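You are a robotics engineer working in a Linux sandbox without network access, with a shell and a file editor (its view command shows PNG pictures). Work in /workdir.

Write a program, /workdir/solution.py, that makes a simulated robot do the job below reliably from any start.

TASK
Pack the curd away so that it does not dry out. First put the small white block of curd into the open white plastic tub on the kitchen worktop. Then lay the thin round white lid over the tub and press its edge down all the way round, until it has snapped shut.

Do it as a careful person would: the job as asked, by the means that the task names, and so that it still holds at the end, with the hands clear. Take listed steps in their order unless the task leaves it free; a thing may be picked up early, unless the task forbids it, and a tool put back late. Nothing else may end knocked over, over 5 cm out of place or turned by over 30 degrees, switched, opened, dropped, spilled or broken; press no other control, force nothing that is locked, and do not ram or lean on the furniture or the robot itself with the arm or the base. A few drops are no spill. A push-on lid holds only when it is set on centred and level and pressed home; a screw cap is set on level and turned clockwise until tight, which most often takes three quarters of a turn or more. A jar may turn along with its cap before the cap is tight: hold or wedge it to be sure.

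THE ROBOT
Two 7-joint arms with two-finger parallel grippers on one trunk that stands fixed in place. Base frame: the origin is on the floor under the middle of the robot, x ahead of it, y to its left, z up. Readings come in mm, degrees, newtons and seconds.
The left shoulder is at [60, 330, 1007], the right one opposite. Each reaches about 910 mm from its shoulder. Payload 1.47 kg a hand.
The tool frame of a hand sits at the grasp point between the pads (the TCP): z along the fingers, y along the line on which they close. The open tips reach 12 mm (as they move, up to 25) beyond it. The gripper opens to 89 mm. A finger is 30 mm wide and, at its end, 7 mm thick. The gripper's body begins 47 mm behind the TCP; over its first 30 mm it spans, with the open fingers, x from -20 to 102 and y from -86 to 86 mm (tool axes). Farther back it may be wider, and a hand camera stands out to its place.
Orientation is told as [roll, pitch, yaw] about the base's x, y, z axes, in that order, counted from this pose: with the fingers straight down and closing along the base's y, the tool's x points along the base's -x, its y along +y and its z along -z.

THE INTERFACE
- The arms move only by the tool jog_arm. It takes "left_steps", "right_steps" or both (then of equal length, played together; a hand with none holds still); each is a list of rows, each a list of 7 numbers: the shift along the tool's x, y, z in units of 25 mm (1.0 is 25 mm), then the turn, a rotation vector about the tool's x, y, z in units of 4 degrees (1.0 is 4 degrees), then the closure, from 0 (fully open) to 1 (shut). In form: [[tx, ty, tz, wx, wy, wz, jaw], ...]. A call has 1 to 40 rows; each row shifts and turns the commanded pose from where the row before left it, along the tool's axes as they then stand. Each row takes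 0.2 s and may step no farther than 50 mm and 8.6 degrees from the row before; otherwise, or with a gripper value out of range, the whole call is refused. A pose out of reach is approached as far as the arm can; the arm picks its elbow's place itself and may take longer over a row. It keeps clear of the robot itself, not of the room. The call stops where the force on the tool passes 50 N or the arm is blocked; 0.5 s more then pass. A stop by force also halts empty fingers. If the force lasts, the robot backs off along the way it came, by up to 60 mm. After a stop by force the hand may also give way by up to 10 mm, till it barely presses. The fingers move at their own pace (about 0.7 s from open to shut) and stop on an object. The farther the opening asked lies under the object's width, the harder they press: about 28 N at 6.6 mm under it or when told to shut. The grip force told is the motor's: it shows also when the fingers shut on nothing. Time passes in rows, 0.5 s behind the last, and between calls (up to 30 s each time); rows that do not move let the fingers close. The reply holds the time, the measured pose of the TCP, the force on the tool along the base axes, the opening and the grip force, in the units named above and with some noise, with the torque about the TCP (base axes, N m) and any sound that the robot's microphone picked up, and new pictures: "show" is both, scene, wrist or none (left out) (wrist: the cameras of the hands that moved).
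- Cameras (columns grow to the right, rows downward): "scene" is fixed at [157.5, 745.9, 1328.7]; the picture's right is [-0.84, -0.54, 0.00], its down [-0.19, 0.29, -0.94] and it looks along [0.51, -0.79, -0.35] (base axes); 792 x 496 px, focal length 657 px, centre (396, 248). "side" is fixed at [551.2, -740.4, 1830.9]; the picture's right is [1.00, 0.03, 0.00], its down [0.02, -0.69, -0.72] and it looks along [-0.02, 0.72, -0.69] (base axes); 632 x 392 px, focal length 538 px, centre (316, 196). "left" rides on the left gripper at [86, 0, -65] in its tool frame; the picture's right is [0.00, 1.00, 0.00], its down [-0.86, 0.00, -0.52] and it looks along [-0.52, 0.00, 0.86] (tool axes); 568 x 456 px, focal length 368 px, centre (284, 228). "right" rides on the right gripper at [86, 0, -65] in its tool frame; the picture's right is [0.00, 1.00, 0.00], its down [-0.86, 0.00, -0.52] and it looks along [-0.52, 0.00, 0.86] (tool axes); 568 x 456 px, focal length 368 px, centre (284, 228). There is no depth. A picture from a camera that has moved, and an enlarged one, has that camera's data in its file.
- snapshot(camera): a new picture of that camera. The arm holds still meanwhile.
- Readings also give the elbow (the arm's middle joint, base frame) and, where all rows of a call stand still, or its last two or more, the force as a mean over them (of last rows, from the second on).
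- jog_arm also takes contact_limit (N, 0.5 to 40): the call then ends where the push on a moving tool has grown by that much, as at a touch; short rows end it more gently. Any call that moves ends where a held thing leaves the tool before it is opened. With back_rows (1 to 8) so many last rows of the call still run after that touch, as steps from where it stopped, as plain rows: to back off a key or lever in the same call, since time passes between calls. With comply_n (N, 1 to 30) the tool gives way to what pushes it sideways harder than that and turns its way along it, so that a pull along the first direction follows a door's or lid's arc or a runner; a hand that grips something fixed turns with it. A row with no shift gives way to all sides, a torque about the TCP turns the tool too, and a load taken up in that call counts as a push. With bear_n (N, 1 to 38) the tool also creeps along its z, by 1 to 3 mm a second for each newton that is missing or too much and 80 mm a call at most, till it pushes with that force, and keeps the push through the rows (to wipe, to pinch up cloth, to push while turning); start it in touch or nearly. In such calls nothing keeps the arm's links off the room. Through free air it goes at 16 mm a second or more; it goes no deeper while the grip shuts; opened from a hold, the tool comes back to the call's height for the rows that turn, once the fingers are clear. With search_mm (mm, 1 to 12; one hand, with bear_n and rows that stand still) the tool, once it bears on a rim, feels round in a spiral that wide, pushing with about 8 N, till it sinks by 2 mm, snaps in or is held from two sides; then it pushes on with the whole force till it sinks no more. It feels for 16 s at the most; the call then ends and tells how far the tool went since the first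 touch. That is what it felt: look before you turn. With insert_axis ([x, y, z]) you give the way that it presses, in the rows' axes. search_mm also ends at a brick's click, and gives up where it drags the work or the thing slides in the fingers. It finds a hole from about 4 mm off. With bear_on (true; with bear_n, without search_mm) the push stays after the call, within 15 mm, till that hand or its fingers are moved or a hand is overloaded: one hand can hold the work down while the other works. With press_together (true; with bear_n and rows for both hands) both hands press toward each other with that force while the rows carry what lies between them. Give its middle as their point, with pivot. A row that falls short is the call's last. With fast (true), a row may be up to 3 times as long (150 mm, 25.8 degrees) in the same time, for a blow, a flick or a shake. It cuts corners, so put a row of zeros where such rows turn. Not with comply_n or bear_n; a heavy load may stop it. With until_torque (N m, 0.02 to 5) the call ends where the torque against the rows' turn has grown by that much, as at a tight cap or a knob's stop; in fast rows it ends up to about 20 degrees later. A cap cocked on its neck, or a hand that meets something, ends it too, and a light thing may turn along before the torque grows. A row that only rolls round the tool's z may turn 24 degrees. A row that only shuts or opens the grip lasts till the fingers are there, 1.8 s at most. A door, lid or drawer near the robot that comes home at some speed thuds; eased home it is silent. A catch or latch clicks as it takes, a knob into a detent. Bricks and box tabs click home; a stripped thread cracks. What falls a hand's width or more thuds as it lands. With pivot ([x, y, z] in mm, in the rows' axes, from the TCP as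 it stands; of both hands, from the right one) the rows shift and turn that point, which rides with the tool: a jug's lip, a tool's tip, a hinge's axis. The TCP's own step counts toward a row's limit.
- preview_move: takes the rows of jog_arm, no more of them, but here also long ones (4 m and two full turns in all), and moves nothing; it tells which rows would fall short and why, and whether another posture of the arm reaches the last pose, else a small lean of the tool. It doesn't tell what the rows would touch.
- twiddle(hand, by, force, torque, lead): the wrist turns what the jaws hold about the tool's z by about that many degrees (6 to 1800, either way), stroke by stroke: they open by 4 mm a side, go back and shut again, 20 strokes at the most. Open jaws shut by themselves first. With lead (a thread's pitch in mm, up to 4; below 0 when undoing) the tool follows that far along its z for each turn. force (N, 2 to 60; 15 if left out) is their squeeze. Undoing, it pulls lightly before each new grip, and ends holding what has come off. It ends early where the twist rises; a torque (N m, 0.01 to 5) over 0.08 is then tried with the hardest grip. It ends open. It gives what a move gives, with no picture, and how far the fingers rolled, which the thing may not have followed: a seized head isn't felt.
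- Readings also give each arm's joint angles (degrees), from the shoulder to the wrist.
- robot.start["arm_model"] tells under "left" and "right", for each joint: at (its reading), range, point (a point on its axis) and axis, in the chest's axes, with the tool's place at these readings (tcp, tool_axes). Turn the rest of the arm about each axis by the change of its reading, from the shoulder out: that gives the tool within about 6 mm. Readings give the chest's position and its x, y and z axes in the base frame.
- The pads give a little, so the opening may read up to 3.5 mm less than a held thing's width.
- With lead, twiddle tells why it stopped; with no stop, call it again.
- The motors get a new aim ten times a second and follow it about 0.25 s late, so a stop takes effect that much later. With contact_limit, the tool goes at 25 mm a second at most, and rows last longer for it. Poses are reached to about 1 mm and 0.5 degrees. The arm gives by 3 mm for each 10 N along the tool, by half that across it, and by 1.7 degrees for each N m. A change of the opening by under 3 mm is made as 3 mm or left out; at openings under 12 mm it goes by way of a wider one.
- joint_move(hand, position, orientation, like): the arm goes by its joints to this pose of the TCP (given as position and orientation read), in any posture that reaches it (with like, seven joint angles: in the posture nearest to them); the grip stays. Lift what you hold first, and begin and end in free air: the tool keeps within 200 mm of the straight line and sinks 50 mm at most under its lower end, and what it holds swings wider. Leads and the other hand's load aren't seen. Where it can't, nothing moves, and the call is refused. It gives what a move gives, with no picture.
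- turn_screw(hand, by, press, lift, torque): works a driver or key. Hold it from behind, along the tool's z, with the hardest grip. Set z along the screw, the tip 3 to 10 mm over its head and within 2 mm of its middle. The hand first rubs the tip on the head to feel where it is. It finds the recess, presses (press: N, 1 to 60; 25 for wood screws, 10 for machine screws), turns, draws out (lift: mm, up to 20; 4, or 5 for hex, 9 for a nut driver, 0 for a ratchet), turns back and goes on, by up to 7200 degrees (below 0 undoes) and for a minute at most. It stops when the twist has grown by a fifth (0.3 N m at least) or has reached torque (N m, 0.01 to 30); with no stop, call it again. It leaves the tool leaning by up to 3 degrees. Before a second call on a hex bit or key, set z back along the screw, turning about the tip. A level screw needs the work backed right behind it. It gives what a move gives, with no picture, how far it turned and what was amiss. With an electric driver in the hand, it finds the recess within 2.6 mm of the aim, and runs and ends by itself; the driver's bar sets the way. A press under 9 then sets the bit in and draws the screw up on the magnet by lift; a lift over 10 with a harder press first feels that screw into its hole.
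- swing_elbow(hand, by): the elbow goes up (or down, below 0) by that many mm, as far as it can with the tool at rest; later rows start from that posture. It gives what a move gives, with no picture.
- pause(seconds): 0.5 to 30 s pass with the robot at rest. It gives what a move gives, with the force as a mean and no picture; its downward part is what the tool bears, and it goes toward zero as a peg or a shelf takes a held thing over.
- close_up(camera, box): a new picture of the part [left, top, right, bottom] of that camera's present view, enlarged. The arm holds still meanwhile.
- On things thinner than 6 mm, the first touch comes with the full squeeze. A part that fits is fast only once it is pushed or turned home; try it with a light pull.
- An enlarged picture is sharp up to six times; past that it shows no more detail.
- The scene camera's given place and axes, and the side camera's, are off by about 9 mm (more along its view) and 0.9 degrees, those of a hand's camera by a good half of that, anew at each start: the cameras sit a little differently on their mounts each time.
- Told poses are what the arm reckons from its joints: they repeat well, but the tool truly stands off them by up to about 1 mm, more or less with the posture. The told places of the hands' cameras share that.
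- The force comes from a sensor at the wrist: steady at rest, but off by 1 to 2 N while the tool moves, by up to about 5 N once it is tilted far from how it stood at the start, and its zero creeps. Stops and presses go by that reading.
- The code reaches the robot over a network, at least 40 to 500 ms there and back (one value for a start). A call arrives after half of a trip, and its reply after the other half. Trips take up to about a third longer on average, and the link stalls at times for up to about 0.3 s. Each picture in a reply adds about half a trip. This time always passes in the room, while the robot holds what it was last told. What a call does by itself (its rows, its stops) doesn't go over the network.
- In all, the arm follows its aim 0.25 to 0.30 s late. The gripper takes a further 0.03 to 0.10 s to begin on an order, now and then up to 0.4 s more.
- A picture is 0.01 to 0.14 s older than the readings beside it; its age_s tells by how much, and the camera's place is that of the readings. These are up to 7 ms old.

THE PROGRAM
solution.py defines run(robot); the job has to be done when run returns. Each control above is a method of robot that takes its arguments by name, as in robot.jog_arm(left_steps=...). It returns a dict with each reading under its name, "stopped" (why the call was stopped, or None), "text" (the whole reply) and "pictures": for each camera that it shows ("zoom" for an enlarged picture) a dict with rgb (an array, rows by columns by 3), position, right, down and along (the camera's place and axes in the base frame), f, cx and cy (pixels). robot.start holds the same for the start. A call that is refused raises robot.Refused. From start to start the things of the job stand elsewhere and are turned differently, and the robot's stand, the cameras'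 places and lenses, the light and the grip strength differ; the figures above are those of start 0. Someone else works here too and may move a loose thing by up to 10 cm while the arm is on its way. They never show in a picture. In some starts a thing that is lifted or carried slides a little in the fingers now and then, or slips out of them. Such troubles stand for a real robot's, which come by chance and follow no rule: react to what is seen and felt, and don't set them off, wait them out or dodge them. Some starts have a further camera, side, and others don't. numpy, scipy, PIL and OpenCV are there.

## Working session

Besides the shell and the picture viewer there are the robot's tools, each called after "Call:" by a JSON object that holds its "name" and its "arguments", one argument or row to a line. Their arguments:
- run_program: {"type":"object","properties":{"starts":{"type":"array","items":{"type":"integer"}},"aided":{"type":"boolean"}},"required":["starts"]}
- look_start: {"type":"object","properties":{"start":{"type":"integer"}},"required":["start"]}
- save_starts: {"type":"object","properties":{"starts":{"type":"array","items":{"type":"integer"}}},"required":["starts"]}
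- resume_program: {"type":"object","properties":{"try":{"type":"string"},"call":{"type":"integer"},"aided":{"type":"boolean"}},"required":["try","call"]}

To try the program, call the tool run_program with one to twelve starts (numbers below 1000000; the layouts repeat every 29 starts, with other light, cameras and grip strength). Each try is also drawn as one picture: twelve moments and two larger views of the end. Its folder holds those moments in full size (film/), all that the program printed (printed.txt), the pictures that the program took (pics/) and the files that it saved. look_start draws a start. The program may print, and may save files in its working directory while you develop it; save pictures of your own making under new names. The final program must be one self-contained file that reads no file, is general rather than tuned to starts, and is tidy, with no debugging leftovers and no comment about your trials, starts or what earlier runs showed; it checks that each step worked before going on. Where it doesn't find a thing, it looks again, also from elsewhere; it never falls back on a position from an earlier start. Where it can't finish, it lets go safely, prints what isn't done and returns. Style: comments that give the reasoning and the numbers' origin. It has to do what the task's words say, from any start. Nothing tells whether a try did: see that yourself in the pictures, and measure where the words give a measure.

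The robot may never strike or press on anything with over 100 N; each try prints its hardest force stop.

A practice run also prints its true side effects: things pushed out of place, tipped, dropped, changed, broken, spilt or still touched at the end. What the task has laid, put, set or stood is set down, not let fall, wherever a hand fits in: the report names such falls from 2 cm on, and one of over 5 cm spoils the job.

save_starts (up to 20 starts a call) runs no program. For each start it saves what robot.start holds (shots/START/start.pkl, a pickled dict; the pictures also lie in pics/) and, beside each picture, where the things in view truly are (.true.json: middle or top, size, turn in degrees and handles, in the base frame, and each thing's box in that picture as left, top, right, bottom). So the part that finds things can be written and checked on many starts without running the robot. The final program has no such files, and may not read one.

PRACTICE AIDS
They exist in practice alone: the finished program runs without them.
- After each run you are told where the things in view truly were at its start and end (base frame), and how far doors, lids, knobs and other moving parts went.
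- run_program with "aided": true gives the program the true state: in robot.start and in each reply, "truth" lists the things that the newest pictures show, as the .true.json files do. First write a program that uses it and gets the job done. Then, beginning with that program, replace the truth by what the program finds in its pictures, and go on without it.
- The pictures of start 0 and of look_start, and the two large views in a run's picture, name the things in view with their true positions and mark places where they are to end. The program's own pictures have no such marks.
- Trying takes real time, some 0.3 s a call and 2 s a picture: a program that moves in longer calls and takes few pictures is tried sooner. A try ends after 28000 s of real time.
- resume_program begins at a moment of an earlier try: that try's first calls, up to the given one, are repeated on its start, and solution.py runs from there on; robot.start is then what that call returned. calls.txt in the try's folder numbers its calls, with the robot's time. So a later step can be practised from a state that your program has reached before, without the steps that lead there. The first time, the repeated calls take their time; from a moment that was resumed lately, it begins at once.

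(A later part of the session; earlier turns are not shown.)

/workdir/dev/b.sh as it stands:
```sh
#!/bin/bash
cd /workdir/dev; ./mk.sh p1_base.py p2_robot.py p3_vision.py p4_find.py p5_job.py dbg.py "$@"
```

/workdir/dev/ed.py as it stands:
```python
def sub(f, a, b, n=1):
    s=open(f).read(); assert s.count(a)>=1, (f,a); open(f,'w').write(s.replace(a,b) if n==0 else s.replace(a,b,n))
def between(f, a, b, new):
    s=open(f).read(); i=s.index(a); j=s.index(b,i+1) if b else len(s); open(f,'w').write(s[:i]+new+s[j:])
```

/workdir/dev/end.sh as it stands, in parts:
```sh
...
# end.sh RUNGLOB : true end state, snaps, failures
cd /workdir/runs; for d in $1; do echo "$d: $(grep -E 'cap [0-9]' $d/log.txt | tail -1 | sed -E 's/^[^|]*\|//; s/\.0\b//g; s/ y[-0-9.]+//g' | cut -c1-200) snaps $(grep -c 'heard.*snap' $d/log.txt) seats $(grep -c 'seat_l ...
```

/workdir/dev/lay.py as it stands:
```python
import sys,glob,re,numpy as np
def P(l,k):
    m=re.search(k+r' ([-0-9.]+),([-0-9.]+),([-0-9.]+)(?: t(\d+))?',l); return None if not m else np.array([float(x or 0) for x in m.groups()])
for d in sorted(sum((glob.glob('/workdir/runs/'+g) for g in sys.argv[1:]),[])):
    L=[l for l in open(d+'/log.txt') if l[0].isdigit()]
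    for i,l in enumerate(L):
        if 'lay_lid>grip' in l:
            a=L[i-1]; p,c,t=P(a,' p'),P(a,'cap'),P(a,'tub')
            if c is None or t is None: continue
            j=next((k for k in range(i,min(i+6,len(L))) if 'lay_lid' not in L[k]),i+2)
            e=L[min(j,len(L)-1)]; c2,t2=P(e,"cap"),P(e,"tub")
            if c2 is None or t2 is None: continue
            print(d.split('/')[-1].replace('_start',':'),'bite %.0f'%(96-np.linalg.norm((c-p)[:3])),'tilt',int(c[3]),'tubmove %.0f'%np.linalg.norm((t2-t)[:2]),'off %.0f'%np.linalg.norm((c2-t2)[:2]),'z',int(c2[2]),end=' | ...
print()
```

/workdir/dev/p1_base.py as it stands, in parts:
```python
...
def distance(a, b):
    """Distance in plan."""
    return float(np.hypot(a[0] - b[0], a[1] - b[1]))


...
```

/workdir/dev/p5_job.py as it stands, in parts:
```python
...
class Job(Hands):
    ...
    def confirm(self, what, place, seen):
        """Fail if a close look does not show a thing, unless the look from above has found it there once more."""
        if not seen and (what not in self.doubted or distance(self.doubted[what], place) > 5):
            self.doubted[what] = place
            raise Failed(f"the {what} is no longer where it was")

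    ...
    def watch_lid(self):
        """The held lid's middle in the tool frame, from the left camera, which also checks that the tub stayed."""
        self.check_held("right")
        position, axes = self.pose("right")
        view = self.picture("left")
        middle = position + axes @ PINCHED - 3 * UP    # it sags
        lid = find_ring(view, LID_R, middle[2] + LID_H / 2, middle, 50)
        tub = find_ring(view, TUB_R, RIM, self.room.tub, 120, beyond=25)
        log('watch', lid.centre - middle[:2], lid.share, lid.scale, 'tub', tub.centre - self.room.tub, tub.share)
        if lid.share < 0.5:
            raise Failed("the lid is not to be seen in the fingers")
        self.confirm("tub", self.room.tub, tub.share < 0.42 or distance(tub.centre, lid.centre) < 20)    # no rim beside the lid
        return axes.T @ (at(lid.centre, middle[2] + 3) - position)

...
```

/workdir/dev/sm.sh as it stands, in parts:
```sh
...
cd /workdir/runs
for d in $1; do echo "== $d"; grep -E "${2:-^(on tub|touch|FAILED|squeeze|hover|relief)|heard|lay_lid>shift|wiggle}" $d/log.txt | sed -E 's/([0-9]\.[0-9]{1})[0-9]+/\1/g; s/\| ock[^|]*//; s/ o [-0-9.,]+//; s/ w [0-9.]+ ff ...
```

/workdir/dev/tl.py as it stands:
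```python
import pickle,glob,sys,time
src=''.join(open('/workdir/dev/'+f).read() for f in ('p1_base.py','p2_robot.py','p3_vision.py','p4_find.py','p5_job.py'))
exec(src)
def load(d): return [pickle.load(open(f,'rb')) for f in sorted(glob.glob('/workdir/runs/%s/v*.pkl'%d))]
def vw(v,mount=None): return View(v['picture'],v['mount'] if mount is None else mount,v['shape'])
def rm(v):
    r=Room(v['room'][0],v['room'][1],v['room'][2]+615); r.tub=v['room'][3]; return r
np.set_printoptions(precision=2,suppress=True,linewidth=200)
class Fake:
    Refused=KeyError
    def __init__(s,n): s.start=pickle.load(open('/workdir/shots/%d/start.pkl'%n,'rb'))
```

Call:
{"name": "run_program", "arguments": {
  "starts": [2005,2006,2007,2008,2009,2010],
  "aided": true
}}

```text
start 2005: the program ran to its end; ended at 115 s after 62 calls; force stops 0; side effects: none; picture: runs/064_start2005/film.png
truly, at the start (base frame, mm): curd block middle [648.0, 327.0, 850.0], turned 108.0 degrees; cream tub middle [605.0, 157.0, 891.0], turned -31.0 degrees; cream tub cap middle [630.0, -100.0, 835.0], turned 180.0 degrees
truly, at the end (base frame, mm): curd block middle [648.0, 327.0, 850.0], turned 108.0 degrees; cream tub middle [596.0, 159.0, 891.0], turned -30.0 degrees; cream tub cap middle [600.0, 158.0, 955.0], turned 179.0 degrees; stereo tuning knob middle [777.0, 333.0, 1020.0], turned to 0.0 degrees (shut 0.0, open 270.0); stereo volume knob middle [778.0, 428.0, 1020.0], turned to 0.0 degrees (shut 0.0, open 240.0); far cassette flap middle [781.0, 363.0, 911.0], turned to -0.0 degrees (shut 0.0, open 38.0); middle kitchen drawer middle [708.0, 210.0, 725.0], slid to 0.0 (shut 0.0, open 343.0); stereo power knob middle [777.0, 523.0, 1020.0], turned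 to 0.0 degrees (shut 0.0, open 70.0); near cassette flap middle [781.0, 493.0, 911.0], turned to -0.0 degrees (shut 0.0, open 38.0); glue bottle middle [880.0, 478.0, 1215.0], turned 180.0 degrees
truly, parts that move: far kitchen drawer slides from 0 (shut) to 343 (open) mm: 0 at the start, 0 to 0 on the way, 0 at the end; stereo tuning knob turns from 0 (shut) to 270 (open) degrees: 0 at the start, 0 to 0 on the way, 0 at the end; stereo volume knob turns from 0 (shut) to 240 (open) degrees: 0 at the start, 0 to 0 on the way, 0 at the end; far cassette flap turns from 0 (shut) to 38 (open) degrees: -0 at the start, -0 to -0 on the way, -0 at the end; stereo power knob turns from 0 (shut) to 70 (open) degrees: 0 at the start, 0 to 0 on the way, 0 at the end; near cassette flap turns from 0 (shut) to 38 (open) degrees: -0 at the start, -0 to -0 on the way, -0 at the end; middle kitchen drawer slides from 0 (shut) to 343 (open) mm: 0 at the start, 0 to 0 on the way, 0 at the end

start 2006: the program ran to its end; ended at 133 s after 65 calls; force stops 0; side effects: cheese tub/cap is still touched; picture: runs/064_start2006/film.png
truly, at the start (base frame, mm): curd block middle [820.0, 85.0, 850.0], turned -23.0 degrees; cream tub middle [575.0, 26.0, 891.0], turned 180.0 degrees
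truly, at the end (base frame, mm): curd block middle [820.0, 85.0, 850.0], turned -23.0 degrees; cream tub middle [575.0, 26.0, 891.0], turned 180.0 degrees; cream tub cap middle [581.0, 26.0, 962.0], turned -178.0 degrees; stereo tuning knob middle [777.0, 189.0, 1020.0], turned to 0.0 degrees (shut 0.0, open 270.0); middle kitchen drawer middle [708.0, 110.0, 725.0], slid to 0.0 (shut 0.0, open 343.0); far cassette flap middle [781.0, 219.0, 911.0], turned to -0.0 degrees (shut 0.0, open 38.0); stereo volume knob middle [778.0, 284.0, 1020.0], turned to 0.0 degrees (shut 0.0, open 240.0); near cassette flap middle [781.0, 349.0, 911.0], turned to -0.0 degrees (shut 0.0, open 38.0); stereo power knob middle [777.0, 379.0, 1020.0], turned to 0.0 degrees (shut 0.0, open 70.0)
truly, parts that move: stereo tuning knob turns from 0 (shut) to 270 (open) degrees: 0 at the start, 0 to 0 on the way, 0 at the end; far kitchen drawer slides from 0 (shut) to 343 (open) mm: 0 at the start, 0 to 0 on the way, 0 at the end; stereo volume knob turns from 0 (shut) to 240 (open) degrees: 0 at the start, 0 to 0 on the way, 0 at the end; stereo power knob turns from 0 (shut) to 70 (open) degrees: 0 at the start, 0 to 0 on the way, 0 at the end; far cassette flap turns from 0 (shut) to 38 (open) degrees: -0 at the start, -0 to -0 on the way, -0 at the end; near cassette flap turns from 0 (shut) to 38 (open) degrees: -0 at the start, -0 to -0 on the way, -0 at the end; middle kitchen drawer slides from 0 (shut) to 343 (open) mm: 0 at the start, 0 to 0 on the way, 0 at the end
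the tub is no longer where it was

start 2007: the program ran to its end; ended at 123 s after 72 calls; force stops 0; side effects: none; picture: runs/064_start2007/film.png
truly, at the start (base frame, mm): curd block middle [701.0, 295.0, 850.0], turned 91.0 degrees; cream tub middle [686.0, 129.0, 891.0], turned 82.0 degrees
truly, at the end (base frame, mm): curd block middle [701.0, 295.0, 850.0], turned 91.0 degrees; cream tub middle [681.0, 128.0, 891.0], turned 82.0 degrees; cream tub cap middle [682.0, 128.0, 956.0], turned -179.0 degrees; stereo tuning knob middle [777.0, 278.0, 1020.0], turned to 0.0 degrees (shut 0.0, open 270.0); stereo volume knob middle [778.0, 373.0, 1020.0], turned to 0.0 degrees (shut 0.0, open 240.0); far cassette flap middle [781.0, 308.0, 911.0], turned to -0.0 degrees (shut 0.0, open 38.0); middle kitchen drawer middle [708.0, 210.0, 725.0], slid to 0.0 (shut 0.0, open 343.0); stereo power knob middle [777.0, 468.0, 1020.0], turned to 0.0 degrees (shut 0.0, open 70.0); glue bottle middle [880.0, 423.0, 1215.0], turned 180.0 degrees; stereo middle [919.0, 373.0, 998.0], turned -90.0 degrees; near cassette flap middle [781.0, 438.0, 911.0], turned to -0.0 degrees (shut 0.0, open 38.0)
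truly, parts that move: far kitchen drawer slides from 0 (shut) to 343 (open) mm: 0 at the start, 0 to 0 on the way, 0 at the end; stereo tuning knob turns from 0 (shut) to 270 (open) degrees: 0 at the start, 0 to 0 on the way, 0 at the end; stereo volume knob turns from 0 (shut) to 240 (open) degrees: 0 at the start, 0 to 0 on the way, 0 at the end; far cassette flap turns from 0 (shut) to 38 (open) degrees: -0 at the start, -0 to -0 on the way, -0 at the end; stereo power knob turns from 0 (shut) to 70 (open) degrees: 0 at the start, 0 to 0 on the way, 0 at the end; near cassette flap turns from 0 (shut) to 38 (open) degrees: -0 at the start, -0 to -0 on the way, -0 at the end; middle kitchen drawer slides from 0 (shut) to 343 (open) mm: 0 at the start, 0 to 0 on the way, 0 at the end

start 2008: the program ran to its end; ended at 109 s after 62 calls; force stops 0; side effects: none; picture: runs/064_start2008/film.png
truly, at the start (base frame, mm): curd block middle [662.0, 349.0, 850.0], turned -4.0 degrees; cream tub middle [612.0, 57.0, 891.0], turned 46.0 degrees; cream tub cap middle [630.0, -150.0, 835.0], turned 180.0 degrees
truly, at the end (base frame, mm): curd block middle [662.0, 349.0, 850.0], turned -4.0 degrees; cream tub middle [609.0, 56.0, 891.0], turned 45.0 degrees; cream tub cap middle [609.0, 56.0, 952.0], turned 179.0 degrees; stereo tuning knob middle [777.0, 251.0, 1020.0], turned to 0.0 degrees (shut 0.0, open 270.0); stereo volume knob middle [778.0, 346.0, 1020.0], turned to 0.0 degrees (shut 0.0, open 240.0); far cassette flap middle [781.0, 281.0, 911.0], turned to -0.0 degrees (shut 0.0, open 38.0); stereo power knob middle [777.0, 441.0, 1020.0], turned to 0.0 degrees (shut 0.0, open 70.0); glue bottle middle [880.0, 396.0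, 1215.0], turned 180.0 degrees
truly, parts that move: far kitchen drawer slides from 0 (shut) to 343 (open) mm: 0 at the start, 0 to 0 on the way, 0 at the end; stereo tuning knob turns from 0 (shut) to 270 (open) degrees: 0 at the start, 0 to 0 on the way, 0 at the end; stereo volume knob turns from 0 (shut) to 240 (open) degrees: 0 at the start, 0 to 0 on the way, 0 at the end; far cassette flap turns from 0 (shut) to 38 (open) degrees: -0 at the start, -0 to -0 on the way, -0 at the end; stereo power knob turns from 0 (shut) to 70 (open) degrees: 0 at the start, 0 to 0 on the way, 0 at the end; near cassette flap turns from 0 (shut) to 38 (open) degrees: -0 at the start, -0 to -0 on the way, -0 at the end; middle kitchen drawer slides from 0 (shut) to 343 (open) mm: 0 at the start, 0 to 0 on the way, 0 at the end

start 2009: the program ran to its end; ended at 109 s after 62 calls; force stops 0; side effects: none; picture: runs/064_start2009/film.png
truly, at the start (base frame, mm): curd block middle [677.0, 315.0, 850.0], turned 38.0 degrees; cream tub middle [661.0, 103.0, 891.0], turned -2.0 degrees
truly, at the end (base frame, mm): curd block middle [677.0, 315.0, 850.0], turned 38.0 degrees; cream tub middle [653.0, 103.0, 891.0], turned -2.0 degrees; cream tub cap middle [653.0, 103.0, 952.0], turned 179.0 degrees; stereo tuning knob middle [777.0, 206.0, 1020.0], turned to 0.0 degrees (shut 0.0, open 270.0); stereo volume knob middle [778.0, 301.0, 1020.0], turned to 0.0 degrees (shut 0.0, open 240.0); far cassette flap middle [781.0, 236.0, 911.0], turned to -0.0 degrees (shut 0.0, open 38.0); stereo power knob middle [777.0, 396.0, 1020.0], turned to 0.0 degrees (shut 0.0, open 70.0); middle kitchen drawer middle [708.0, 160.0, 725.0], slid to 0.0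 (shut 0.0, open 343.0); glue bottle middle [880.0, 351.0, 1215.0], turned 180.0 degrees; near cassette flap middle [781.0, 366.0, 911.0], turned to -0.0 degrees (shut 0.0, open 38.0); stereo middle [919.0, 301.0, 998.0], turned -90.0 degrees; honey jar lid middle [610.0, 521.0, 936.0], turned -120.0 degrees; honey jar middle [610.0, 521.0, 883.0], turned -120.0 degrees
truly, parts that move: far kitchen drawer slides from 0 (shut) to 343 (open) mm: 0 at the start, 0 to 0 on the way, 0 at the end; stereo tuning knob turns from 0 (shut) to 270 (open) degrees: 0 at the start, 0 to 0 on the way, 0 at the end; stereo volume knob turns from 0 (shut) to 240 (open) degrees: 0 at the start, 0 to 0 on the way, 0 at the end; far cassette flap turns from 0 (shut) to 38 (open) degrees: -0 at the start, -0 to -0 on the way, -0 at the end; stereo power knob turns from 0 (shut) to 70 (open) degrees: 0 at the start, 0 to 0 on the way, 0 at the end; near cassette flap turns from 0 (shut) to 38 (open) degrees: -0 at the start, -0 to -0 on the way, -0 at the end; middle kitchen drawer slides from 0 (shut) to 343 (open) mm: 0 at the start, 0 to 0 on the way, 0 at the end

start 2010: the program ran to its end; ended at 117 s after 64 calls; force stops 0; side effects: none; picture: runs/064_start2010/film.png
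truly, at the start (base frame, mm): curd block middle [791.0, 43.0, 850.0], turned -168.0 degrees; cream tub middle [603.0, 77.0, 891.0], turned 9.0 degrees
truly, at the end (base frame, mm): curd block middle [791.0, 43.0, 850.0], turned -168.0 degrees; cream tub middle [598.0, 77.0, 891.0], turned 9.0 degrees; cream tub cap middle [599.0, 77.0, 956.0], turned 180.0 degrees; stereo tuning knob middle [777.0, 137.0, 1020.0], turned to 0.0 degrees (shut 0.0, open 270.0); stereo volume knob middle [777.0, 232.0, 1020.0], turned to 0.0 degrees (shut 0.0, open 240.0); far cassette flap middle [781.0, 167.0, 911.0], turned to -0.0 degrees (shut 0.0, open 38.0); stereo power knob middle [777.0, 327.0, 1020.0], turned to 0.0 degrees (shut 0.0, open 70.0); near cassette flap middle [781.0, 297.0, 911.0], turned to -0.0 degrees (shut 0.0, open 38.0); glue bottle middle [880.0, 282.0, 1215.0], turned 180.0 degrees; middle kitchen drawer middle [707.0, 160.0, 725.0], slid to 0.0 (shut 0.0, open 343.0); stereo middle [919.0, 232.0, 998.0], turned -90.0 degrees; honey jar lid middle [610.0, 452.0, 936.0], turned -120.0 degrees; honey jar middle [610.0, 452.0, 883.0], turned -120.0 degrees
truly, parts that move: stereo tuning knob turns from 0 (shut) to 270 (open) degrees: 0 at the start, 0 to 0 on the way, 0 at the end; far kitchen drawer slides from 0 (shut) to 343 (open) mm: 0 at the start, 0 to 0 on the way, 0 at the end; stereo volume knob turns from 0 (shut) to 240 (open) degrees: 0 at the start, 0 to 0 on the way, 0 at the end; stereo power knob turns from 0 (shut) to 70 (open) degrees: 0 at the start, 0 to 0 on the way, 0 at the end; far cassette flap turns from 0 (shut) to 38 (open) degrees: -0 at the start, -0 to -0 on the way, -0 at the end; near cassette flap turns from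 0 (shut) to 38 (open) degrees: -0 at the start, -0 to -0 on the way, -0 at the end; middle kitchen drawer slides from 0 (shut) to 343 (open) mm: 0 at the start, 0 to 0 on the way, 0 at the end
```

```bash
cd /workdir/dev; python3 lay.py '064*'; grep -h '^watch' ../runs/064_start2006/log.txt; echo; grep -h '^watch' ../runs/06*/log.txt | sed 's/[][]/ /g' | awk '{printf "%.2f/%.0f ", $NF, sqrt($(NF-1)^2+$(NF-2)^2)}'; echo; for s in 1011 1008; do grep -E '^watch|lay_lid' ../runs/062_start$s/log.txt | grep -v picture | sed -E 's/\| ock [^|]*//; s/[a-z_]+>[a-z_]+>//; s/,891.0 t0//; s/ y[-0-9.]+//g; s/([0-9]\.[0-9])[0-9]+/\1/g' | cut -c1-170; done; cat t34.py | head -30
```

```text
064:2005 bite 15 tilt 11 tubmove 1 off 4 z 955 | 064:2007 bite 15 tilt 10 tubmove 0 off 1 z 956 | 064:2008 bite 14 tilt 11 tubmove 0 off 0 z 952 | 064:2009 bite 16 tilt 11 tubmove 0 off 0 z 952 | 064:2010 bite 15 tilt 10 tubmove 1 off 1 z 956 | 
watch [-5.28747372 -0.01325934] 0.9416666666666667 0.9854558316619737 tub [8.88446943 6.44772845] 0.3
watch [-7.7423692   0.71346654] 0.9083333333333333 0.9795197180705684 tub [-113.01253791   20.19885762] 0.425

0.38/10 0.23/20 0.38/14 0.34/11 0.35/16 0.49/10 0.36/17 0.59/9 0.36/22 0.34/11 0.30/19 0.53/9 0.37/15 0.40/11 0.43/8 0.54/13 0.37/14 0.43/10 0.42/11 0.50/14 0.38/18 0.36/124 0.41/17 0.29/18 0.35/14 0.31/16 0.34/21 0.23/48 0.41/14 0.27/94 0.36/15 0.25/115 0.38/15 0.30/119 0.36/18 0.28/12 0.33/20 0.54/10 0.37/18 0.40/11 0.40/11 0.27/20 0.35/18 0.42/12 0.45/12 0.28/16 0.45/12 0.32/15 0.38/18 0.51/8 0.34/15 0.28/14 0.37/18 0.31/119 0.38/13 0.31/17 0.43/10 0.50/14 0.23/14 0.30/19 0.20/32 0.42/14 0.37/15 0.20/22 0.34/21 0.59/10 0.40/20 0.29/13 0.38/11 0.28/14 0.40/16 0.38/10 0.41/18 0.35/110 0.45/12 0.31/14 0.50/14 0.33/16 0.40/11 0.28/14 0.30/11 0.42/115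 0.40/11 0.28/25 0.41/12 0.32/15 0.42/12 0.27/124 0.37/12 0.28/123 
122 line r t240 p 645.4,43.9,991.1 o 90.0,0.1,-89.6 F -0.2,0.8,-2.1 w 9.6 ff 28.0  | tub 727.0,43.0 | cap 731.0,45.0,989.0 t2
watch [-1.3  0.8] 0.9 0.9 tub [12.9  6.9] 0.3
124 line r t241 p 649.2,41.8,989.4 o 81.5,0.1,-90.2 F -0.6,0.6,-2.0 w 9.6 ff 28.4  | tub 727.0,43.0 | cap 734.0,43.0,974.0 t11
125 line r t243 p 649.1,42.0,977.7 o 81.1,0.0,-90.2 F -0.5,0.5,-0.8 w 9.6 ff 28.0  | tub 727.0,43.0 | cap 734.0,43.0,962.0 t11
watch [-3.7  0.6] 0.9 0.9 tub [13.7 16.7] 0.2
127 line r t246 p 639.0,41.6,976.5 o 80.9,-0.1,-89.7 F -0.2,0.4,-1.2 w 9.6 ff 28.4  | tub 719.0,43.0 | cap 724.0,43.0,962.0 t10
128 grip r t247 p 639.0,41.6,976.6 o 80.8,-0.1,-89.7 F -0.5,0.5,-2.1 w 14.4 ff 0.1  | tub 719.0,43.0 | cap 724.0,43.0,960.0 t9
129 line r t249 p 599.4,41.6,976.1 o 80.8,-0.1,-89.7 F -0.5,0.4,-2.2 w 14.4 ff 0.1  | tub 719.0,43.0 | cap 721.0,43.0,956.0 t4
130 line r t251 p 574.6,41.9,1006.5 o 80.8,-0.1,-89.7 F -0.5,0.4,-2.1 w 14.4 ff 0.1  | tub 719.0,43.0 | cap 721.0,43.0,956.0 t4
90 line r t156 p 600.9,45.7,990.9 o 89.7,-0.2,-99.7 F -0.9,-0.1,-1.5 w 9.7 ff 27.8  | tub 680.0,33.0 | cap 685.0,29.0,977.0 t12
watch [-4.2 -1.3] 0.9 0.9 tub [ 3.8 -9.3] 0.4
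92 line r t157 p 606.2,46.5,990.1 o 81.1,0.1,-100.1 F -0.1,0.0,-1.1 w 9.7 ff 27.8  | tub 680.0,33.0 | cap 688.0,30.0,968.0 t17
93 line r t159 p 606.7,46.3,976.6 o 81.1,0.0,-100.1 F -1.2,0.0,0.0 w 9.7 ff 28.2  | tub 680.0,33.0 | cap 690.0,30.0,961.0 t11
watch [-2.7 -1.7] 0.9 0.9 tub [13.6 -3.1] 0.5
95 line r t161 p 598.5,47.9,976.9 o 81.0,0.0,-100.1 F -0.6,-0.4,-0.7 w 9.7 ff 27.7  | tub 674.0,34.0 | cap 682.0,31.0,962.0 t11
96 grip r t162 p 598.2,48.2,976.6 o 80.9,0.0,-100.1 F -0.7,-0.2,-1.4 w 15.6 ff 0.1  | tub 674.0,34.0 | cap 682.0,31.0,960.0 t9
97 line r t164 p 558.7,55.3,977.0 o 81.0,0.0,-100.1 F -0.8,-0.1,-1.4 w 15.6 ff 0.0  | tub 674.0,34.0 | cap 676.0,32.0,956.0 t5
98 line r t165 p 533.9,59.3,1006.7 o 80.9,0.0,-100.1 F -0.8,-0.3,-1.5 w 15.6 ff 0.0  | tub 674.0,34.0 | cap 676.0,32.0,956.0 t5
from tl import *
ims=[]
for n in sys.argv[2:]:
    v=pickle.load(open('/workdir/runs/%s/v%03d.pkl'%(sys.argv[1],int(n)),'rb'))
    ims.append(v['picture']['rgb'])
while len(ims)%2 and len(ims)>2: ims.append(ims[0]*0)
im=np.vstack([np.hstack(ims[i:i+2]) for i in range(0,len(ims),2)])
cv2.imwrite('/tmp/a.png',im[...,::-1])
```

```bash
cd /workdir/dev; cat > /tmp/x.py <<'E'
from ed import *
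sub('p5_job.py','''        self.confirm("tub", self.room.tub, tub.share < 0.42 or distance(tub.centre, lid.centre) < 20)    # no rim beside the lid
''','''        # A tub that was moved would show its rim beside the lid, and the more of it the farther off it is.
        off = distance(tub.centre, lid.centre)
        self.confirm("tub", self.room.tub, off < 20 or tub.share < 0.38 + off / 500)
''')
E
PYTHONPATH=. python3 /tmp/x.py; ./b.sh
```

```text
(no output)
```

Call:
{"name": "run_program", "arguments": {
  "starts": [1013,1014,1015,1016,1017,1018,1019,1020,1021,1022,1023,1024],
  "aided": true
}}

```text
start 1013: the program ran to its end; ended at 358 s after 196 calls; force stops 0; side effects: none; picture: runs/065_start1013/film.png
truly, at the start (base frame, mm): curd block middle [699.0, 347.0, 850.0], turned -103.0 degrees; cream tub middle [670.0, 139.0, 891.0], turned 168.0 degrees
truly, at the end (base frame, mm): curd block middle [671.0, 135.0, 854.0], turned -105.0 degrees; cream tub middle [670.0, 134.0, 891.0], turned 167.0 degrees; honey jar lid middle [660.0, 556.0, 936.0], turned -120.0 degrees; honey jar middle [660.0, 556.0, 883.0], turned -120.0 degrees
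truly, parts that move: far kitchen drawer slides from 0 (shut) to 343 (open) mm: 0 at the start, 0 to 0 on the way, 0 at the end; stereo tuning knob turns from 0 (shut) to 270 (open) degrees: 0 at the start, 0 to 0 on the way, 0 at the end; stereo volume knob turns from 0 (shut) to 240 (open) degrees: 0 at the start, 0 to 0 on the way, 0 at the end; far cassette flap turns from 0 (shut) to 38 (open) degrees: -0 at the start, -0 to -0 on the way, -0 at the end; stereo power knob turns from 0 (shut) to 70 (open) degrees: 0 at the start, 0 to 0 on the way, 0 at the end; near cassette flap turns from 0 (shut) to 38 (open) degrees: -0 at the start, -0 to -0 on the way, -0 at the end; middle kitchen drawer slides from 0 (shut) to 343 (open) mm: 0 at the start, 0 to 0 on the way, 0 at the end
The curd is in the tub; the lid has snapped shut and is pressed down all the way round.

start 1014: the program ran to its end; ended at 433 s after 194 calls; force stops 0; side effects: none; picture: runs/065_start1014/film.png
truly, at the start (base frame, mm): curd block middle [742.0, 340.0, 850.0], turned -165.0 degrees; cream tub middle [664.0, 207.0, 891.0], turned -168.0 degrees; cream tub cap middle [630.0, -150.0, 835.0], turned 180.0 degrees
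truly, at the end (base frame, mm): curd block middle [661.0, 214.0, 854.0], turned -176.0 degrees; cream tub middle [665.0, 209.0, 891.0], turned -180.0 degrees; honey jar lid middle [610.0, 587.0, 936.0], turned -120.0 degrees; honey jar middle [610.0, 587.0, 883.0], turned -120.0 degrees; stereo power knob middle [777.0, 462.0, 1020.0], turned to 0.0 degrees (shut 0.0, open 70.0); stereo volume knob middle [778.0, 367.0, 1020.0], turned to 0.0 degrees (shut 0.0, open 240.0); cream tub cap middle [665.0, 209.0, 952.0], turned -178.0 degrees
truly, parts that move: far kitchen drawer slides from 0 (shut) to 343 (open) mm: 0 at the start, 0 to 0 on the way, 0 at the end; stereo tuning knob turns from 0 (shut) to 270 (open) degrees: 0 at the start, 0 to 0 on the way, 0 at the end; stereo volume knob turns from 0 (shut) to 240 (open) degrees: 0 at the start, 0 to 0 on the way, 0 at the end; far cassette flap turns from 0 (shut) to 38 (open) degrees: -0 at the start, -0 to -0 on the way, -0 at the end; stereo power knob turns from 0 (shut) to 70 (open) degrees: 0 at the start, 0 to 0 on the way, 0 at the end; near cassette flap turns from 0 (shut) to 38 (open) degrees: -0 at the start, -0 to -0 on the way, -0 at the end; middle kitchen drawer slides from 0 (shut) to 343 (open) mm: 0 at the start, 0 to 0 on the way, 0 at the end; near kitchen drawer slides from 0 (shut) to 343 (open) mm: 0 at the start, 0 to 0 on the way, 0 at the end
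The curd is in the tub; the lid has snapped shut and is pressed down all the way round.

start 1015: the program ran to its end; ended at 298 s after 156 calls; force stops 0; side effects: none; picture: runs/065_start1015/film.png
truly, at the start (base frame, mm): curd block middle [677.0, 315.0, 850.0], turned -87.0 degrees; cheese tub top [632.0, 72.0, 834.0], turned -109.0 degrees; cream tub middle [632.0, 72.0, 891.0], turned -109.0 degrees; cream tub cap middle [630.0, -100.0, 835.0], turned 180.0 degrees
truly, at the end (base frame, mm): curd block middle [637.0, 66.0, 854.0], turned -95.0 degrees; cream tub middle [636.0, 68.0, 891.0], turned -111.0 degrees; honey jar lid middle [610.0, 595.0, 936.0], turned -120.0 degrees; honey jar middle [610.0, 595.0, 883.0], turned -120.0 degrees; stereo power knob middle [777.0, 470.0, 1020.0], turned to 0.0 degrees (shut 0.0, open 70.0); stereo volume knob middle [777.0, 375.0, 1020.0], turned to 0.0 degrees (shut 0.0, open 240.0); stereo tuning knob middle [777.0, 280.0, 1020.0], turned to 0.0 degrees (shut 0.0, open 270.0)
truly, parts that move: far kitchen drawer slides from 0 (shut) to 343 (open) mm: 0 at the start, 0 to 0 on the way, 0 at the end; stereo tuning knob turns from 0 (shut) to 270 (open) degrees: 0 at the start, 0 to 0 on the way, 0 at the end; stereo volume knob turns from 0 (shut) to 240 (open) degrees: 0 at the start, 0 to 0 on the way, 0 at the end; far cassette flap turns from 0 (shut) to 38 (open) degrees: -0 at the start, -0 to -0 on the way, -0 at the end; stereo power knob turns from 0 (shut) to 70 (open) degrees: 0 at the start, 0 to 0 on the way, 0 at the end; near cassette flap turns from 0 (shut) to 38 (open) degrees: -0 at the start, -0 to -0 on the way, -0 at the end; middle kitchen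 drawer slides from 0 (shut) to 343 (open) mm: 0 at the start, 0 to 0 on the way, 0 at the end
The curd is in the tub; the lid has snapped shut and is pressed down all the way round.

start 1016: the program ran to its end; ended at 438 s after 213 calls; force stops 0; side effects: none; picture: runs/065_start1016/film.png
truly, at the start (base frame, mm): curd block middle [745.0, 194.0, 850.0], turned 2.0 degrees; cream tub middle [642.0, -3.0, 891.0], turned -147.0 degrees
truly, at the end (base frame, mm): curd block middle [638.0, 2.0, 854.0], turned 11.0 degrees; cream tub middle [643.0, -6.0, 891.0], turned -147.0 degrees; honey jar lid middle [610.0, 507.0, 936.0], turned -120.0 degrees; honey jar middle [610.0, 507.0, 883.0], turned -120.0 degrees; stereo power knob middle [777.0, 382.0, 1020.0], turned to 0.0 degrees (shut 0.0, open 70.0); low crate middle [635.0, 597.0, 915.0], turned -90.0 degrees; stereo volume knob middle [778.0, 287.0, 1020.0], turned to 0.0 degrees (shut 0.0, open 240.0)
truly, parts that move: far kitchen drawer slides from 0 (shut) to 343 (open) mm: 0 at the start, 0 to 0 on the way, 0 at the end; stereo tuning knob turns from 0 (shut) to 270 (open) degrees: 0 at the start, 0 to 0 on the way, 0 at the end; stereo volume knob turns from 0 (shut) to 240 (open) degrees: 0 at the start, 0 to 0 on the way, 0 at the end; stereo power knob turns from 0 (shut) to 70 (open) degrees: 0 at the start, 0 to 0 on the way, 0 at the end; far cassette flap turns from 0 (shut) to 38 (open) degrees: -0 at the start, -0 to -0 on the way, -0 at the end; near cassette flap turns from 0 (shut) to 38 (open) degrees: -0 at the start, -0 to -0 on the way, -0 at the end; middle kitchen drawer slides from 0 (shut) to 343 (open) mm: 0 at the start, 0 to 0 on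 the way, 0 at the end
Trying again: the curd is no longer where it was.
The curd is in the tub; the lid has snapped shut and is pressed down all the way round.

start 1017: the program ran to its end; ended at 361 s after 200 calls; force stops 0; side effects: none; picture: runs/065_start1017/film.png
truly, at the start (base frame, mm): curd block middle [569.0, 349.0, 850.0], turned -48.0 degrees; cream tub middle [638.0, 61.0, 891.0], turned -174.0 degrees; cream tub cap middle [630.0, -150.0, 835.0], turned 180.0 degrees
truly, at the end (base frame, mm): curd block middle [641.0, 50.0, 854.0], turned -46.0 degrees; cream tub middle [632.0, 55.0, 891.0], turned -177.0 degrees; honey jar lid middle [610.0, 531.0, 936.0], turned -120.0 degrees; honey jar middle [610.0, 531.0, 883.0], turned -120.0 degrees; stereo power knob middle [777.0, 406.0, 1020.0], turned to 0.0 degrees (shut 0.0, open 70.0); low crate middle [635.0, 621.0, 915.0], turned -90.0 degrees; stereo volume knob middle [778.0, 311.0, 1020.0], turned to 0.0 degrees (shut 0.0, open 240.0)
truly, parts that move: far kitchen drawer slides from 0 (shut) to 343 (open) mm: 0 at the start, 0 to 0 on the way, 0 at the end; stereo tuning knob turns from 0 (shut) to 270 (open) degrees: 0 at the start, 0 to 0 on the way, 0 at the end; stereo volume knob turns from 0 (shut) to 240 (open) degrees: 0 at the start, 0 to 0 on the way, 0 at the end; far cassette flap turns from 0 (shut) to 38 (open) degrees: -0 at the start, -0 to -0 on the way, -0 at the end; stereo power knob turns from 0 (shut) to 70 (open) degrees: 0 at the start, 0 to 0 on the way, 0 at the end; near cassette flap turns from 0 (shut) to 38 (open) degrees: -0 at the start, -0 to -0 on the way, -0 at the end; middle kitchen drawer slides from 0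 (shut) to 343 (open) mm: 0 at the start, 0 to 0 on the way, 0 at the end
Trying again: the curd is no longer where it was.
The curd is in the tub; the lid has snapped shut and is pressed down all the way round.

start 1018: the program ran to its end; ended at 369 s after 202 calls; force stops 0; side effects: none; picture: runs/065_start1018/film.png
truly, at the start (base frame, mm): curd block middle [619.0, 267.0, 850.0], turned 180.0 degrees; cream tub middle [648.0, 125.0, 891.0], turned 33.0 degrees
truly, at the end (base frame, mm): curd block middle [648.0, 131.0, 854.0], turned 171.0 degrees; cream tub middle [646.0, 120.0, 891.0], turned 29.0 degrees; honey jar lid middle [660.0, 498.0, 936.0], turned -120.0 degrees; honey jar middle [660.0, 498.0, 883.0], turned -120.0 degrees; low crate middle [685.0, 588.0, 915.0], turned -90.0 degrees
truly, parts that move: far kitchen drawer slides from 0 (shut) to 343 (open) mm: 0 at the start, 0 to 0 on the way, 0 at the end; stereo tuning knob turns from 0 (shut) to 270 (open) degrees: 0 at the start, 0 to 0 on the way, 0 at the end; stereo volume knob turns from 0 (shut) to 240 (open) degrees: 0 at the start, 0 to 0 on the way, 0 at the end; stereo power knob turns from 0 (shut) to 70 (open) degrees: 0 at the start, 0 to 0 on the way, 0 at the end; far cassette flap turns from 0 (shut) to 38 (open) degrees: -0 at the start, -0 to -0 on the way, -0 at the end; near cassette flap turns from 0 (shut) to 38 (open) degrees: -0 at the start, -0 to -0 on the way, -0 at the end; middle kitchen drawer slides from 0 (shut) to 343 (open) mm: 0 at the start, 0 to 0 on the way, 0 at the end
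Trying again: the curd is no longer where it was.
The curd is in the tub; the lid has snapped shut and is pressed down all the way round.

start 1019: the program ran to its end; ended at 365 s after 189 calls; force stops 0; side effects: none; picture: runs/065_start1019/film.png
truly, at the start (base frame, mm): curd block middle [648.0, 327.0, 850.0], turned 108.0 degrees; cream tub middle [605.0, 157.0, 891.0], turned -31.0 degrees
truly, at the end (base frame, mm): curd block middle [591.0, 153.0, 854.0], turned 119.0 degrees; cream tub middle [608.0, 155.0, 891.0], turned -32.0 degrees; honey jar lid middle [610.0, 648.0, 936.0], turned -120.0 degrees; stereo volume knob middle [778.0, 428.0, 1020.0], turned to 0.0 degrees (shut 0.0, open 240.0); stereo power knob middle [777.0, 523.0, 1020.0], turned to 0.0 degrees (shut 0.0, open 70.0); honey jar middle [610.0, 648.0, 883.0], turned -120.0 degrees; stereo tuning knob middle [777.0, 333.0, 1020.0], turned to 0.0 degrees (shut 0.0, open 270.0); cream tub cap middle [608.0, 155.0, 951.0], turned 178.0 degrees
truly, parts that move: far kitchen drawer slides from 0 (shut) to 343 (open) mm: 0 at the start, 0 to 0 on the way, 0 at the end; stereo tuning knob turns from 0 (shut) to 270 (open) degrees: 0 at the start, 0 to 0 on the way, 0 at the end; stereo volume knob turns from 0 (shut) to 240 (open) degrees: 0 at the start, 0 to 0 on the way, 0 at the end; far cassette flap turns from 0 (shut) to 38 (open) degrees: -0 at the start, -0 to -0 on the way, -0 at the end; stereo power knob turns from 0 (shut) to 70 (open) degrees: 0 at the start, 0 to 0 on the way, 0 at the end; near cassette flap turns from 0 (shut) to 38 (open) degrees: -0 at the start, -0 to -0 on the way, -0 at the end; middle kitchen drawer slides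 from 0 (shut) to 343 (open) mm: 0 at the start, 0 to 0 on the way, 0 at the end
Trying again: the curd is no longer where it was.
Trying again: what the left hand held slipped out.
The curd is in the tub; the lid has snapped shut and is pressed down all the way round.

start 1020: the program ran to its end; ended at 138 s after 81 calls; force stops 0; side effects: none; picture: runs/065_start1020/film.png
truly, at the start (base frame, mm): curd block middle [820.0, 85.0, 850.0], turned -23.0 degrees; cream tub middle [575.0, 26.0, 891.0], turned 180.0 degrees; honey jar lid middle [610.0, 504.0, 936.0], turned -120.0 degrees; honey jar middle [610.0, 504.0, 883.0], turned -120.0 degrees; low crate middle [635.0, 594.0, 915.0], turned -90.0 degrees
truly, at the end (base frame, mm): curd block middle [888.0, 91.0, 850.0], turned -17.0 degrees; cream tub middle [575.0, 26.0, 891.0], turned 180.0 degrees; honey jar lid middle [610.0, 504.0, 936.0], turned -120.0 degrees; honey jar middle [610.0, 504.0, 883.0], turned -120.0 degrees; stereo power knob middle [777.0, 379.0, 1020.0], turned to 0.0 degrees (shut 0.0, open 70.0); low crate middle [635.0, 594.0, 915.0], turned -90.0 degrees; stereo volume knob middle [777.0, 284.0, 1020.0], turned to 0.0 degrees (shut 0.0, open 240.0)
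truly, parts that move: stereo tuning knob turns from 0 (shut) to 270 (open) degrees: 0 at the start, 0 to 0 on the way, 0 at the end; far kitchen drawer slides from 0 (shut) to 343 (open) mm: 0 at the start, 0 to 0 on the way, 0 at the end; stereo volume knob turns from 0 (shut) to 240 (open) degrees: 0 at the start, 0 to 0 on the way, 0 at the end; stereo power knob turns from 0 (shut) to 70 (open) degrees: 0 at the start, 0 to 0 on the way, 0 at the end; far cassette flap turns from 0 (shut) to 38 (open) degrees: -0 at the start, -0 to -0 on the way, -0 at the end; near cassette flap turns from 0 (shut) to 38 (open) degrees: -0 at the start, -0 to -0 on the way, -0 at the end; middle kitchen drawer slides from 0 (shut) to 343 (open) mm: 0 at the start, 0 to 0 on the way, 0 at the end
Trying again: the curd is no longer where it was.
Trying again: the curd lies where no hand fits.
Trying again: the curd lies where no hand fits.
Trying again: the curd lies where no hand fits.
Trying again: the curd lies where no hand fits.
Trying again: the curd lies where no hand fits.
Trying again: the curd lies where no hand fits.
Trying again: the curd lies where no hand fits.
Trying again: the curd lies where no hand fits.
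Trying again: the curd lies where no hand fits.
Trying again: the curd lies where no hand fits.
Trying again: the curd lies where no hand fits.
Not done: put the curd into the tub; lay the lid on and press it shut. The last trouble: the curd lies where no hand fits.

start 1021: the program ran to its end; ended at 589 s after 396 calls; force stops 0; side effects: none; picture: runs/065_start1021/film.png
truly, at the start (base frame, mm): curd block middle [701.0, 295.0, 850.0], turned 91.0 degrees; cream tub middle [686.0, 129.0, 891.0], turned 82.0 degrees; stereo tuning knob middle [777.0, 278.0, 1020.0], turned to 0.0 degrees (shut 0.0, open 270.0); stereo volume knob middle [778.0, 373.0, 1020.0], turned to 0.0 degrees (shut 0.0, open 240.0)
truly, at the end (base frame, mm): curd block middle [739.0, 223.0, 850.0], turned 98.0 degrees; cream tub middle [686.0, 129.0, 891.0], turned 82.0 degrees; honey jar lid middle [610.0, 593.0, 936.0], turned -120.0 degrees; honey jar middle [610.0, 593.0, 883.0], turned -120.0 degrees; stereo power knob middle [777.0, 468.0, 1020.0], turned to 0.0 degrees (shut 0.0, open 70.0); stereo volume knob middle [778.0, 373.0, 1020.0], turned to 0.0 degrees (shut 0.0, open 240.0); stereo tuning knob middle [777.0, 278.0, 1020.0], turned to 0.0 degrees (shut 0.0, open 270.0)
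truly, parts that move: stereo tuning knob turns from 0 (shut) to 270 (open) degrees: 0 at the start, 0 to 0 on the way, 0 at the end; stereo volume knob turns from 0 (shut) to 240 (open) degrees: 0 at the start, 0 to 0 on the way, 0 at the end; far kitchen drawer slides from 0 (shut) to 343 (open) mm: 0 at the start, 0 to 0 on the way, 0 at the end; far cassette flap turns from 0 (shut) to 38 (open) degrees: -0 at the start, -0 to -0 on the way, -0 at the end; stereo power knob turns from 0 (shut) to 70 (open) degrees: 0 at the start, 0 to 0 on the way, 0 at the end; near cassette flap turns from 0 (shut) to 38 (open) degrees: -0 at the start, -0 to -0 on the way, -0 at the end; middle kitchen drawer slides from 0 (shut) to 343 (open) mm: 0 at the start, 0 to 0 on the way, 0 at the end; near kitchen drawer slides from 0 (shut) to 343 (open) mm: 0 at the start, 0 to 0 on the way, 0 at the end
Trying again: the curd is no longer where it was.
Trying again: the curd is no longer where it was.
Trying again: the fingers closed on nothing.
Trying again: the fingers closed on nothing.
Trying again: the fingers closed on nothing.
Trying again: the curd is no longer where it was.
Trying again: the fingers closed on nothing.
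Trying again: the fingers closed on nothing.
Trying again: the curd is no longer where it was.
Trying again: the fingers closed on nothing.
Trying again: the fingers closed on nothing.
Trying again: the fingers closed on nothing.
Not done: put the curd into the tub; lay the lid on and press it shut. The last trouble: the fingers closed on nothing.

start 1022: the program ran to its end; ended at 392 s after 174 calls; force stops 0; side effects: none; picture: runs/065_start1022/film.png
truly, at the start (base frame, mm): curd block middle [662.0, 349.0, 850.0], turned -4.0 degrees; cream tub middle [612.0, 57.0, 891.0], turned 46.0 degrees
truly, at the end (base frame, mm): curd block middle [653.0, 4.0, 859.0], turned 30.0 degrees; cheese tub top [667.0, -8.0, 834.0], turned 47.0 degrees; cream tub middle [667.0, -8.0, 891.0], turned 47.0 degrees; honey jar lid middle [610.0, 566.0, 936.0], turned -120.0 degrees; honey jar middle [610.0, 566.0, 883.0], turned -120.0 degrees; stereo power knob middle [777.0, 441.0, 1020.0], turned to 0.0 degrees (shut 0.0, open 70.0); stereo volume knob middle [778.0, 346.0, 1020.0], turned to 0.0 degrees (shut 0.0, open 240.0); low crate middle [635.0, 656.0, 915.0], turned -90.0 degrees
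truly, parts that move: far kitchen drawer slides from 0 (shut) to 343 (open) mm: 0 at the start, 0 to 0 on the way, 0 at the end; stereo tuning knob turns from 0 (shut) to 270 (open) degrees: 0 at the start, 0 to 0 on the way, 0 at the end; stereo volume knob turns from 0 (shut) to 240 (open) degrees: 0 at the start, 0 to 0 on the way, 0 at the end; far cassette flap turns from 0 (shut) to 38 (open) degrees: -0 at the start, -0 to -0 on the way, -0 at the end; stereo power knob turns from 0 (shut) to 70 (open) degrees: 0 at the start, 0 to 0 on the way, 0 at the end; near cassette flap turns from 0 (shut) to 38 (open) degrees: -0 at the start, -0 to -0 on the way, -0 at the end; middle kitchen drawer slides from 0 (shut) to 343 (open) mm: 0 at the start, 0 to 0 on the way, 0 at the end; near kitchen drawer slides from 0 (shut) to 343 (open) mm: 0 at the start, 0 to 0 on the way, 0 at the end
Trying again: the tub is no longer where it was.
The curd is in the tub; the lid has snapped shut and is pressed down all the way round.

start 1023: the program ran to its end; ended at 339 s after 173 calls; force stops 0; side effects: none; picture: runs/065_start1023/film.png
truly, at the start (base frame, mm): curd block middle [677.0, 315.0, 850.0], turned 38.0 degrees; cream tub middle [661.0, 103.0, 891.0], turned -2.0 degrees
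truly, at the end (base frame, mm): curd block middle [659.0, 106.0, 854.0], turned 37.0 degrees; cream tub middle [664.0, 100.0, 891.0], turned -2.0 degrees; honey jar lid middle [610.0, 521.0, 936.0], turned -120.0 degrees; honey jar middle [610.0, 521.0, 883.0], turned -120.0 degrees; stereo power knob middle [777.0, 396.0, 1020.0], turned to 0.0 degrees (shut 0.0, open 70.0); low crate middle [635.0, 611.0, 915.0], turned -90.0 degrees; stereo volume knob middle [778.0, 301.0, 1020.0], turned to 0.0 degrees (shut 0.0, open 240.0)
truly, parts that move: far kitchen drawer slides from 0 (shut) to 343 (open) mm: 0 at the start, 0 to 0 on the way, 0 at the end; stereo tuning knob turns from 0 (shut) to 270 (open) degrees: 0 at the start, 0 to 0 on the way, 0 at the end; stereo volume knob turns from 0 (shut) to 240 (open) degrees: 0 at the start, 0 to 0 on the way, 0 at the end; far cassette flap turns from 0 (shut) to 38 (open) degrees: -0 at the start, -0 to -0 on the way, -0 at the end; stereo power knob turns from 0 (shut) to 70 (open) degrees: 0 at the start, 0 to 0 on the way, 0 at the end; near cassette flap turns from 0 (shut) to 38 (open) degrees: -0 at the start, -0 to -0 on the way, -0 at the end; middle kitchen drawer slides from 0 (shut) to 343 (open) mm: 0 at the start, 0 to 0 on the way, 0 at the end; near kitchen drawer slides from 0 (shut) to 343 (open) mm: 0 at the start, 0 to 0 on the way, 0 at the end
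Trying again: the curd is no longer where it was.
The curd is in the tub; the lid has snapped shut and is pressed down all the way round.

start 1024: the program ran to its end; ended at 707 s after 409 calls; force stops 0; side effects: none; picture: runs/065_start1024/film.png
truly, at the start (base frame, mm): curd block middle [791.0, 43.0, 850.0], turned -168.0 degrees; cream tub middle [603.0, 77.0, 891.0], turned 9.0 degrees; cream tub cap middle [630.0, -150.0, 835.0], turned 180.0 degrees
truly, at the end (base frame, mm): curd block middle [614.0, 82.0, 854.0], turned 131.0 degrees; cream tub middle [612.0, 67.0, 891.0], turned 0.0 degrees; honey jar lid middle [610.0, 452.0, 936.0], turned -120.0 degrees; honey jar middle [610.0, 452.0, 883.0], turned -120.0 degrees; low crate middle [635.0, 542.0, 915.0], turned -90.0 degrees; stereo power knob middle [777.0, 327.0, 1020.0], turned to 0.0 degrees (shut 0.0, open 70.0)
truly, parts that move: stereo tuning knob turns from 0 (shut) to 270 (open) degrees: 0 at the start, 0 to 0 on the way, 0 at the end; far kitchen drawer slides from 0 (shut) to 343 (open) mm: 0 at the start, 0 to 0 on the way, 0 at the end; stereo volume knob turns from 0 (shut) to 240 (open) degrees: 0 at the start, 0 to 0 on the way, 0 at the end; stereo power knob turns from 0 (shut) to 70 (open) degrees: 0 at the start, 0 to 0 on the way, 0 at the end; far cassette flap turns from 0 (shut) to 38 (open) degrees: -0 at the start, -0 to -0 on the way, -0 at the end; near cassette flap turns from 0 (shut) to 38 (open) degrees: -0 at the start, -0 to -0 on the way, -0 at the end; middle kitchen drawer slides from 0 (shut) to 343 (open) mm: 0 at the start, 0 to 0 on the way, 0 at the end
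Trying again: the curd is no longer where it was.
Trying again: what the left hand held slipped out.
Trying again: the curd is not to be found.
Trying again: the curd is not to be found.
Trying again: the curd is not to be found.
Trying again: the curd is not to be found.
The curd is in the tub; the lid has snapped shut and is pressed down all the way round.
```

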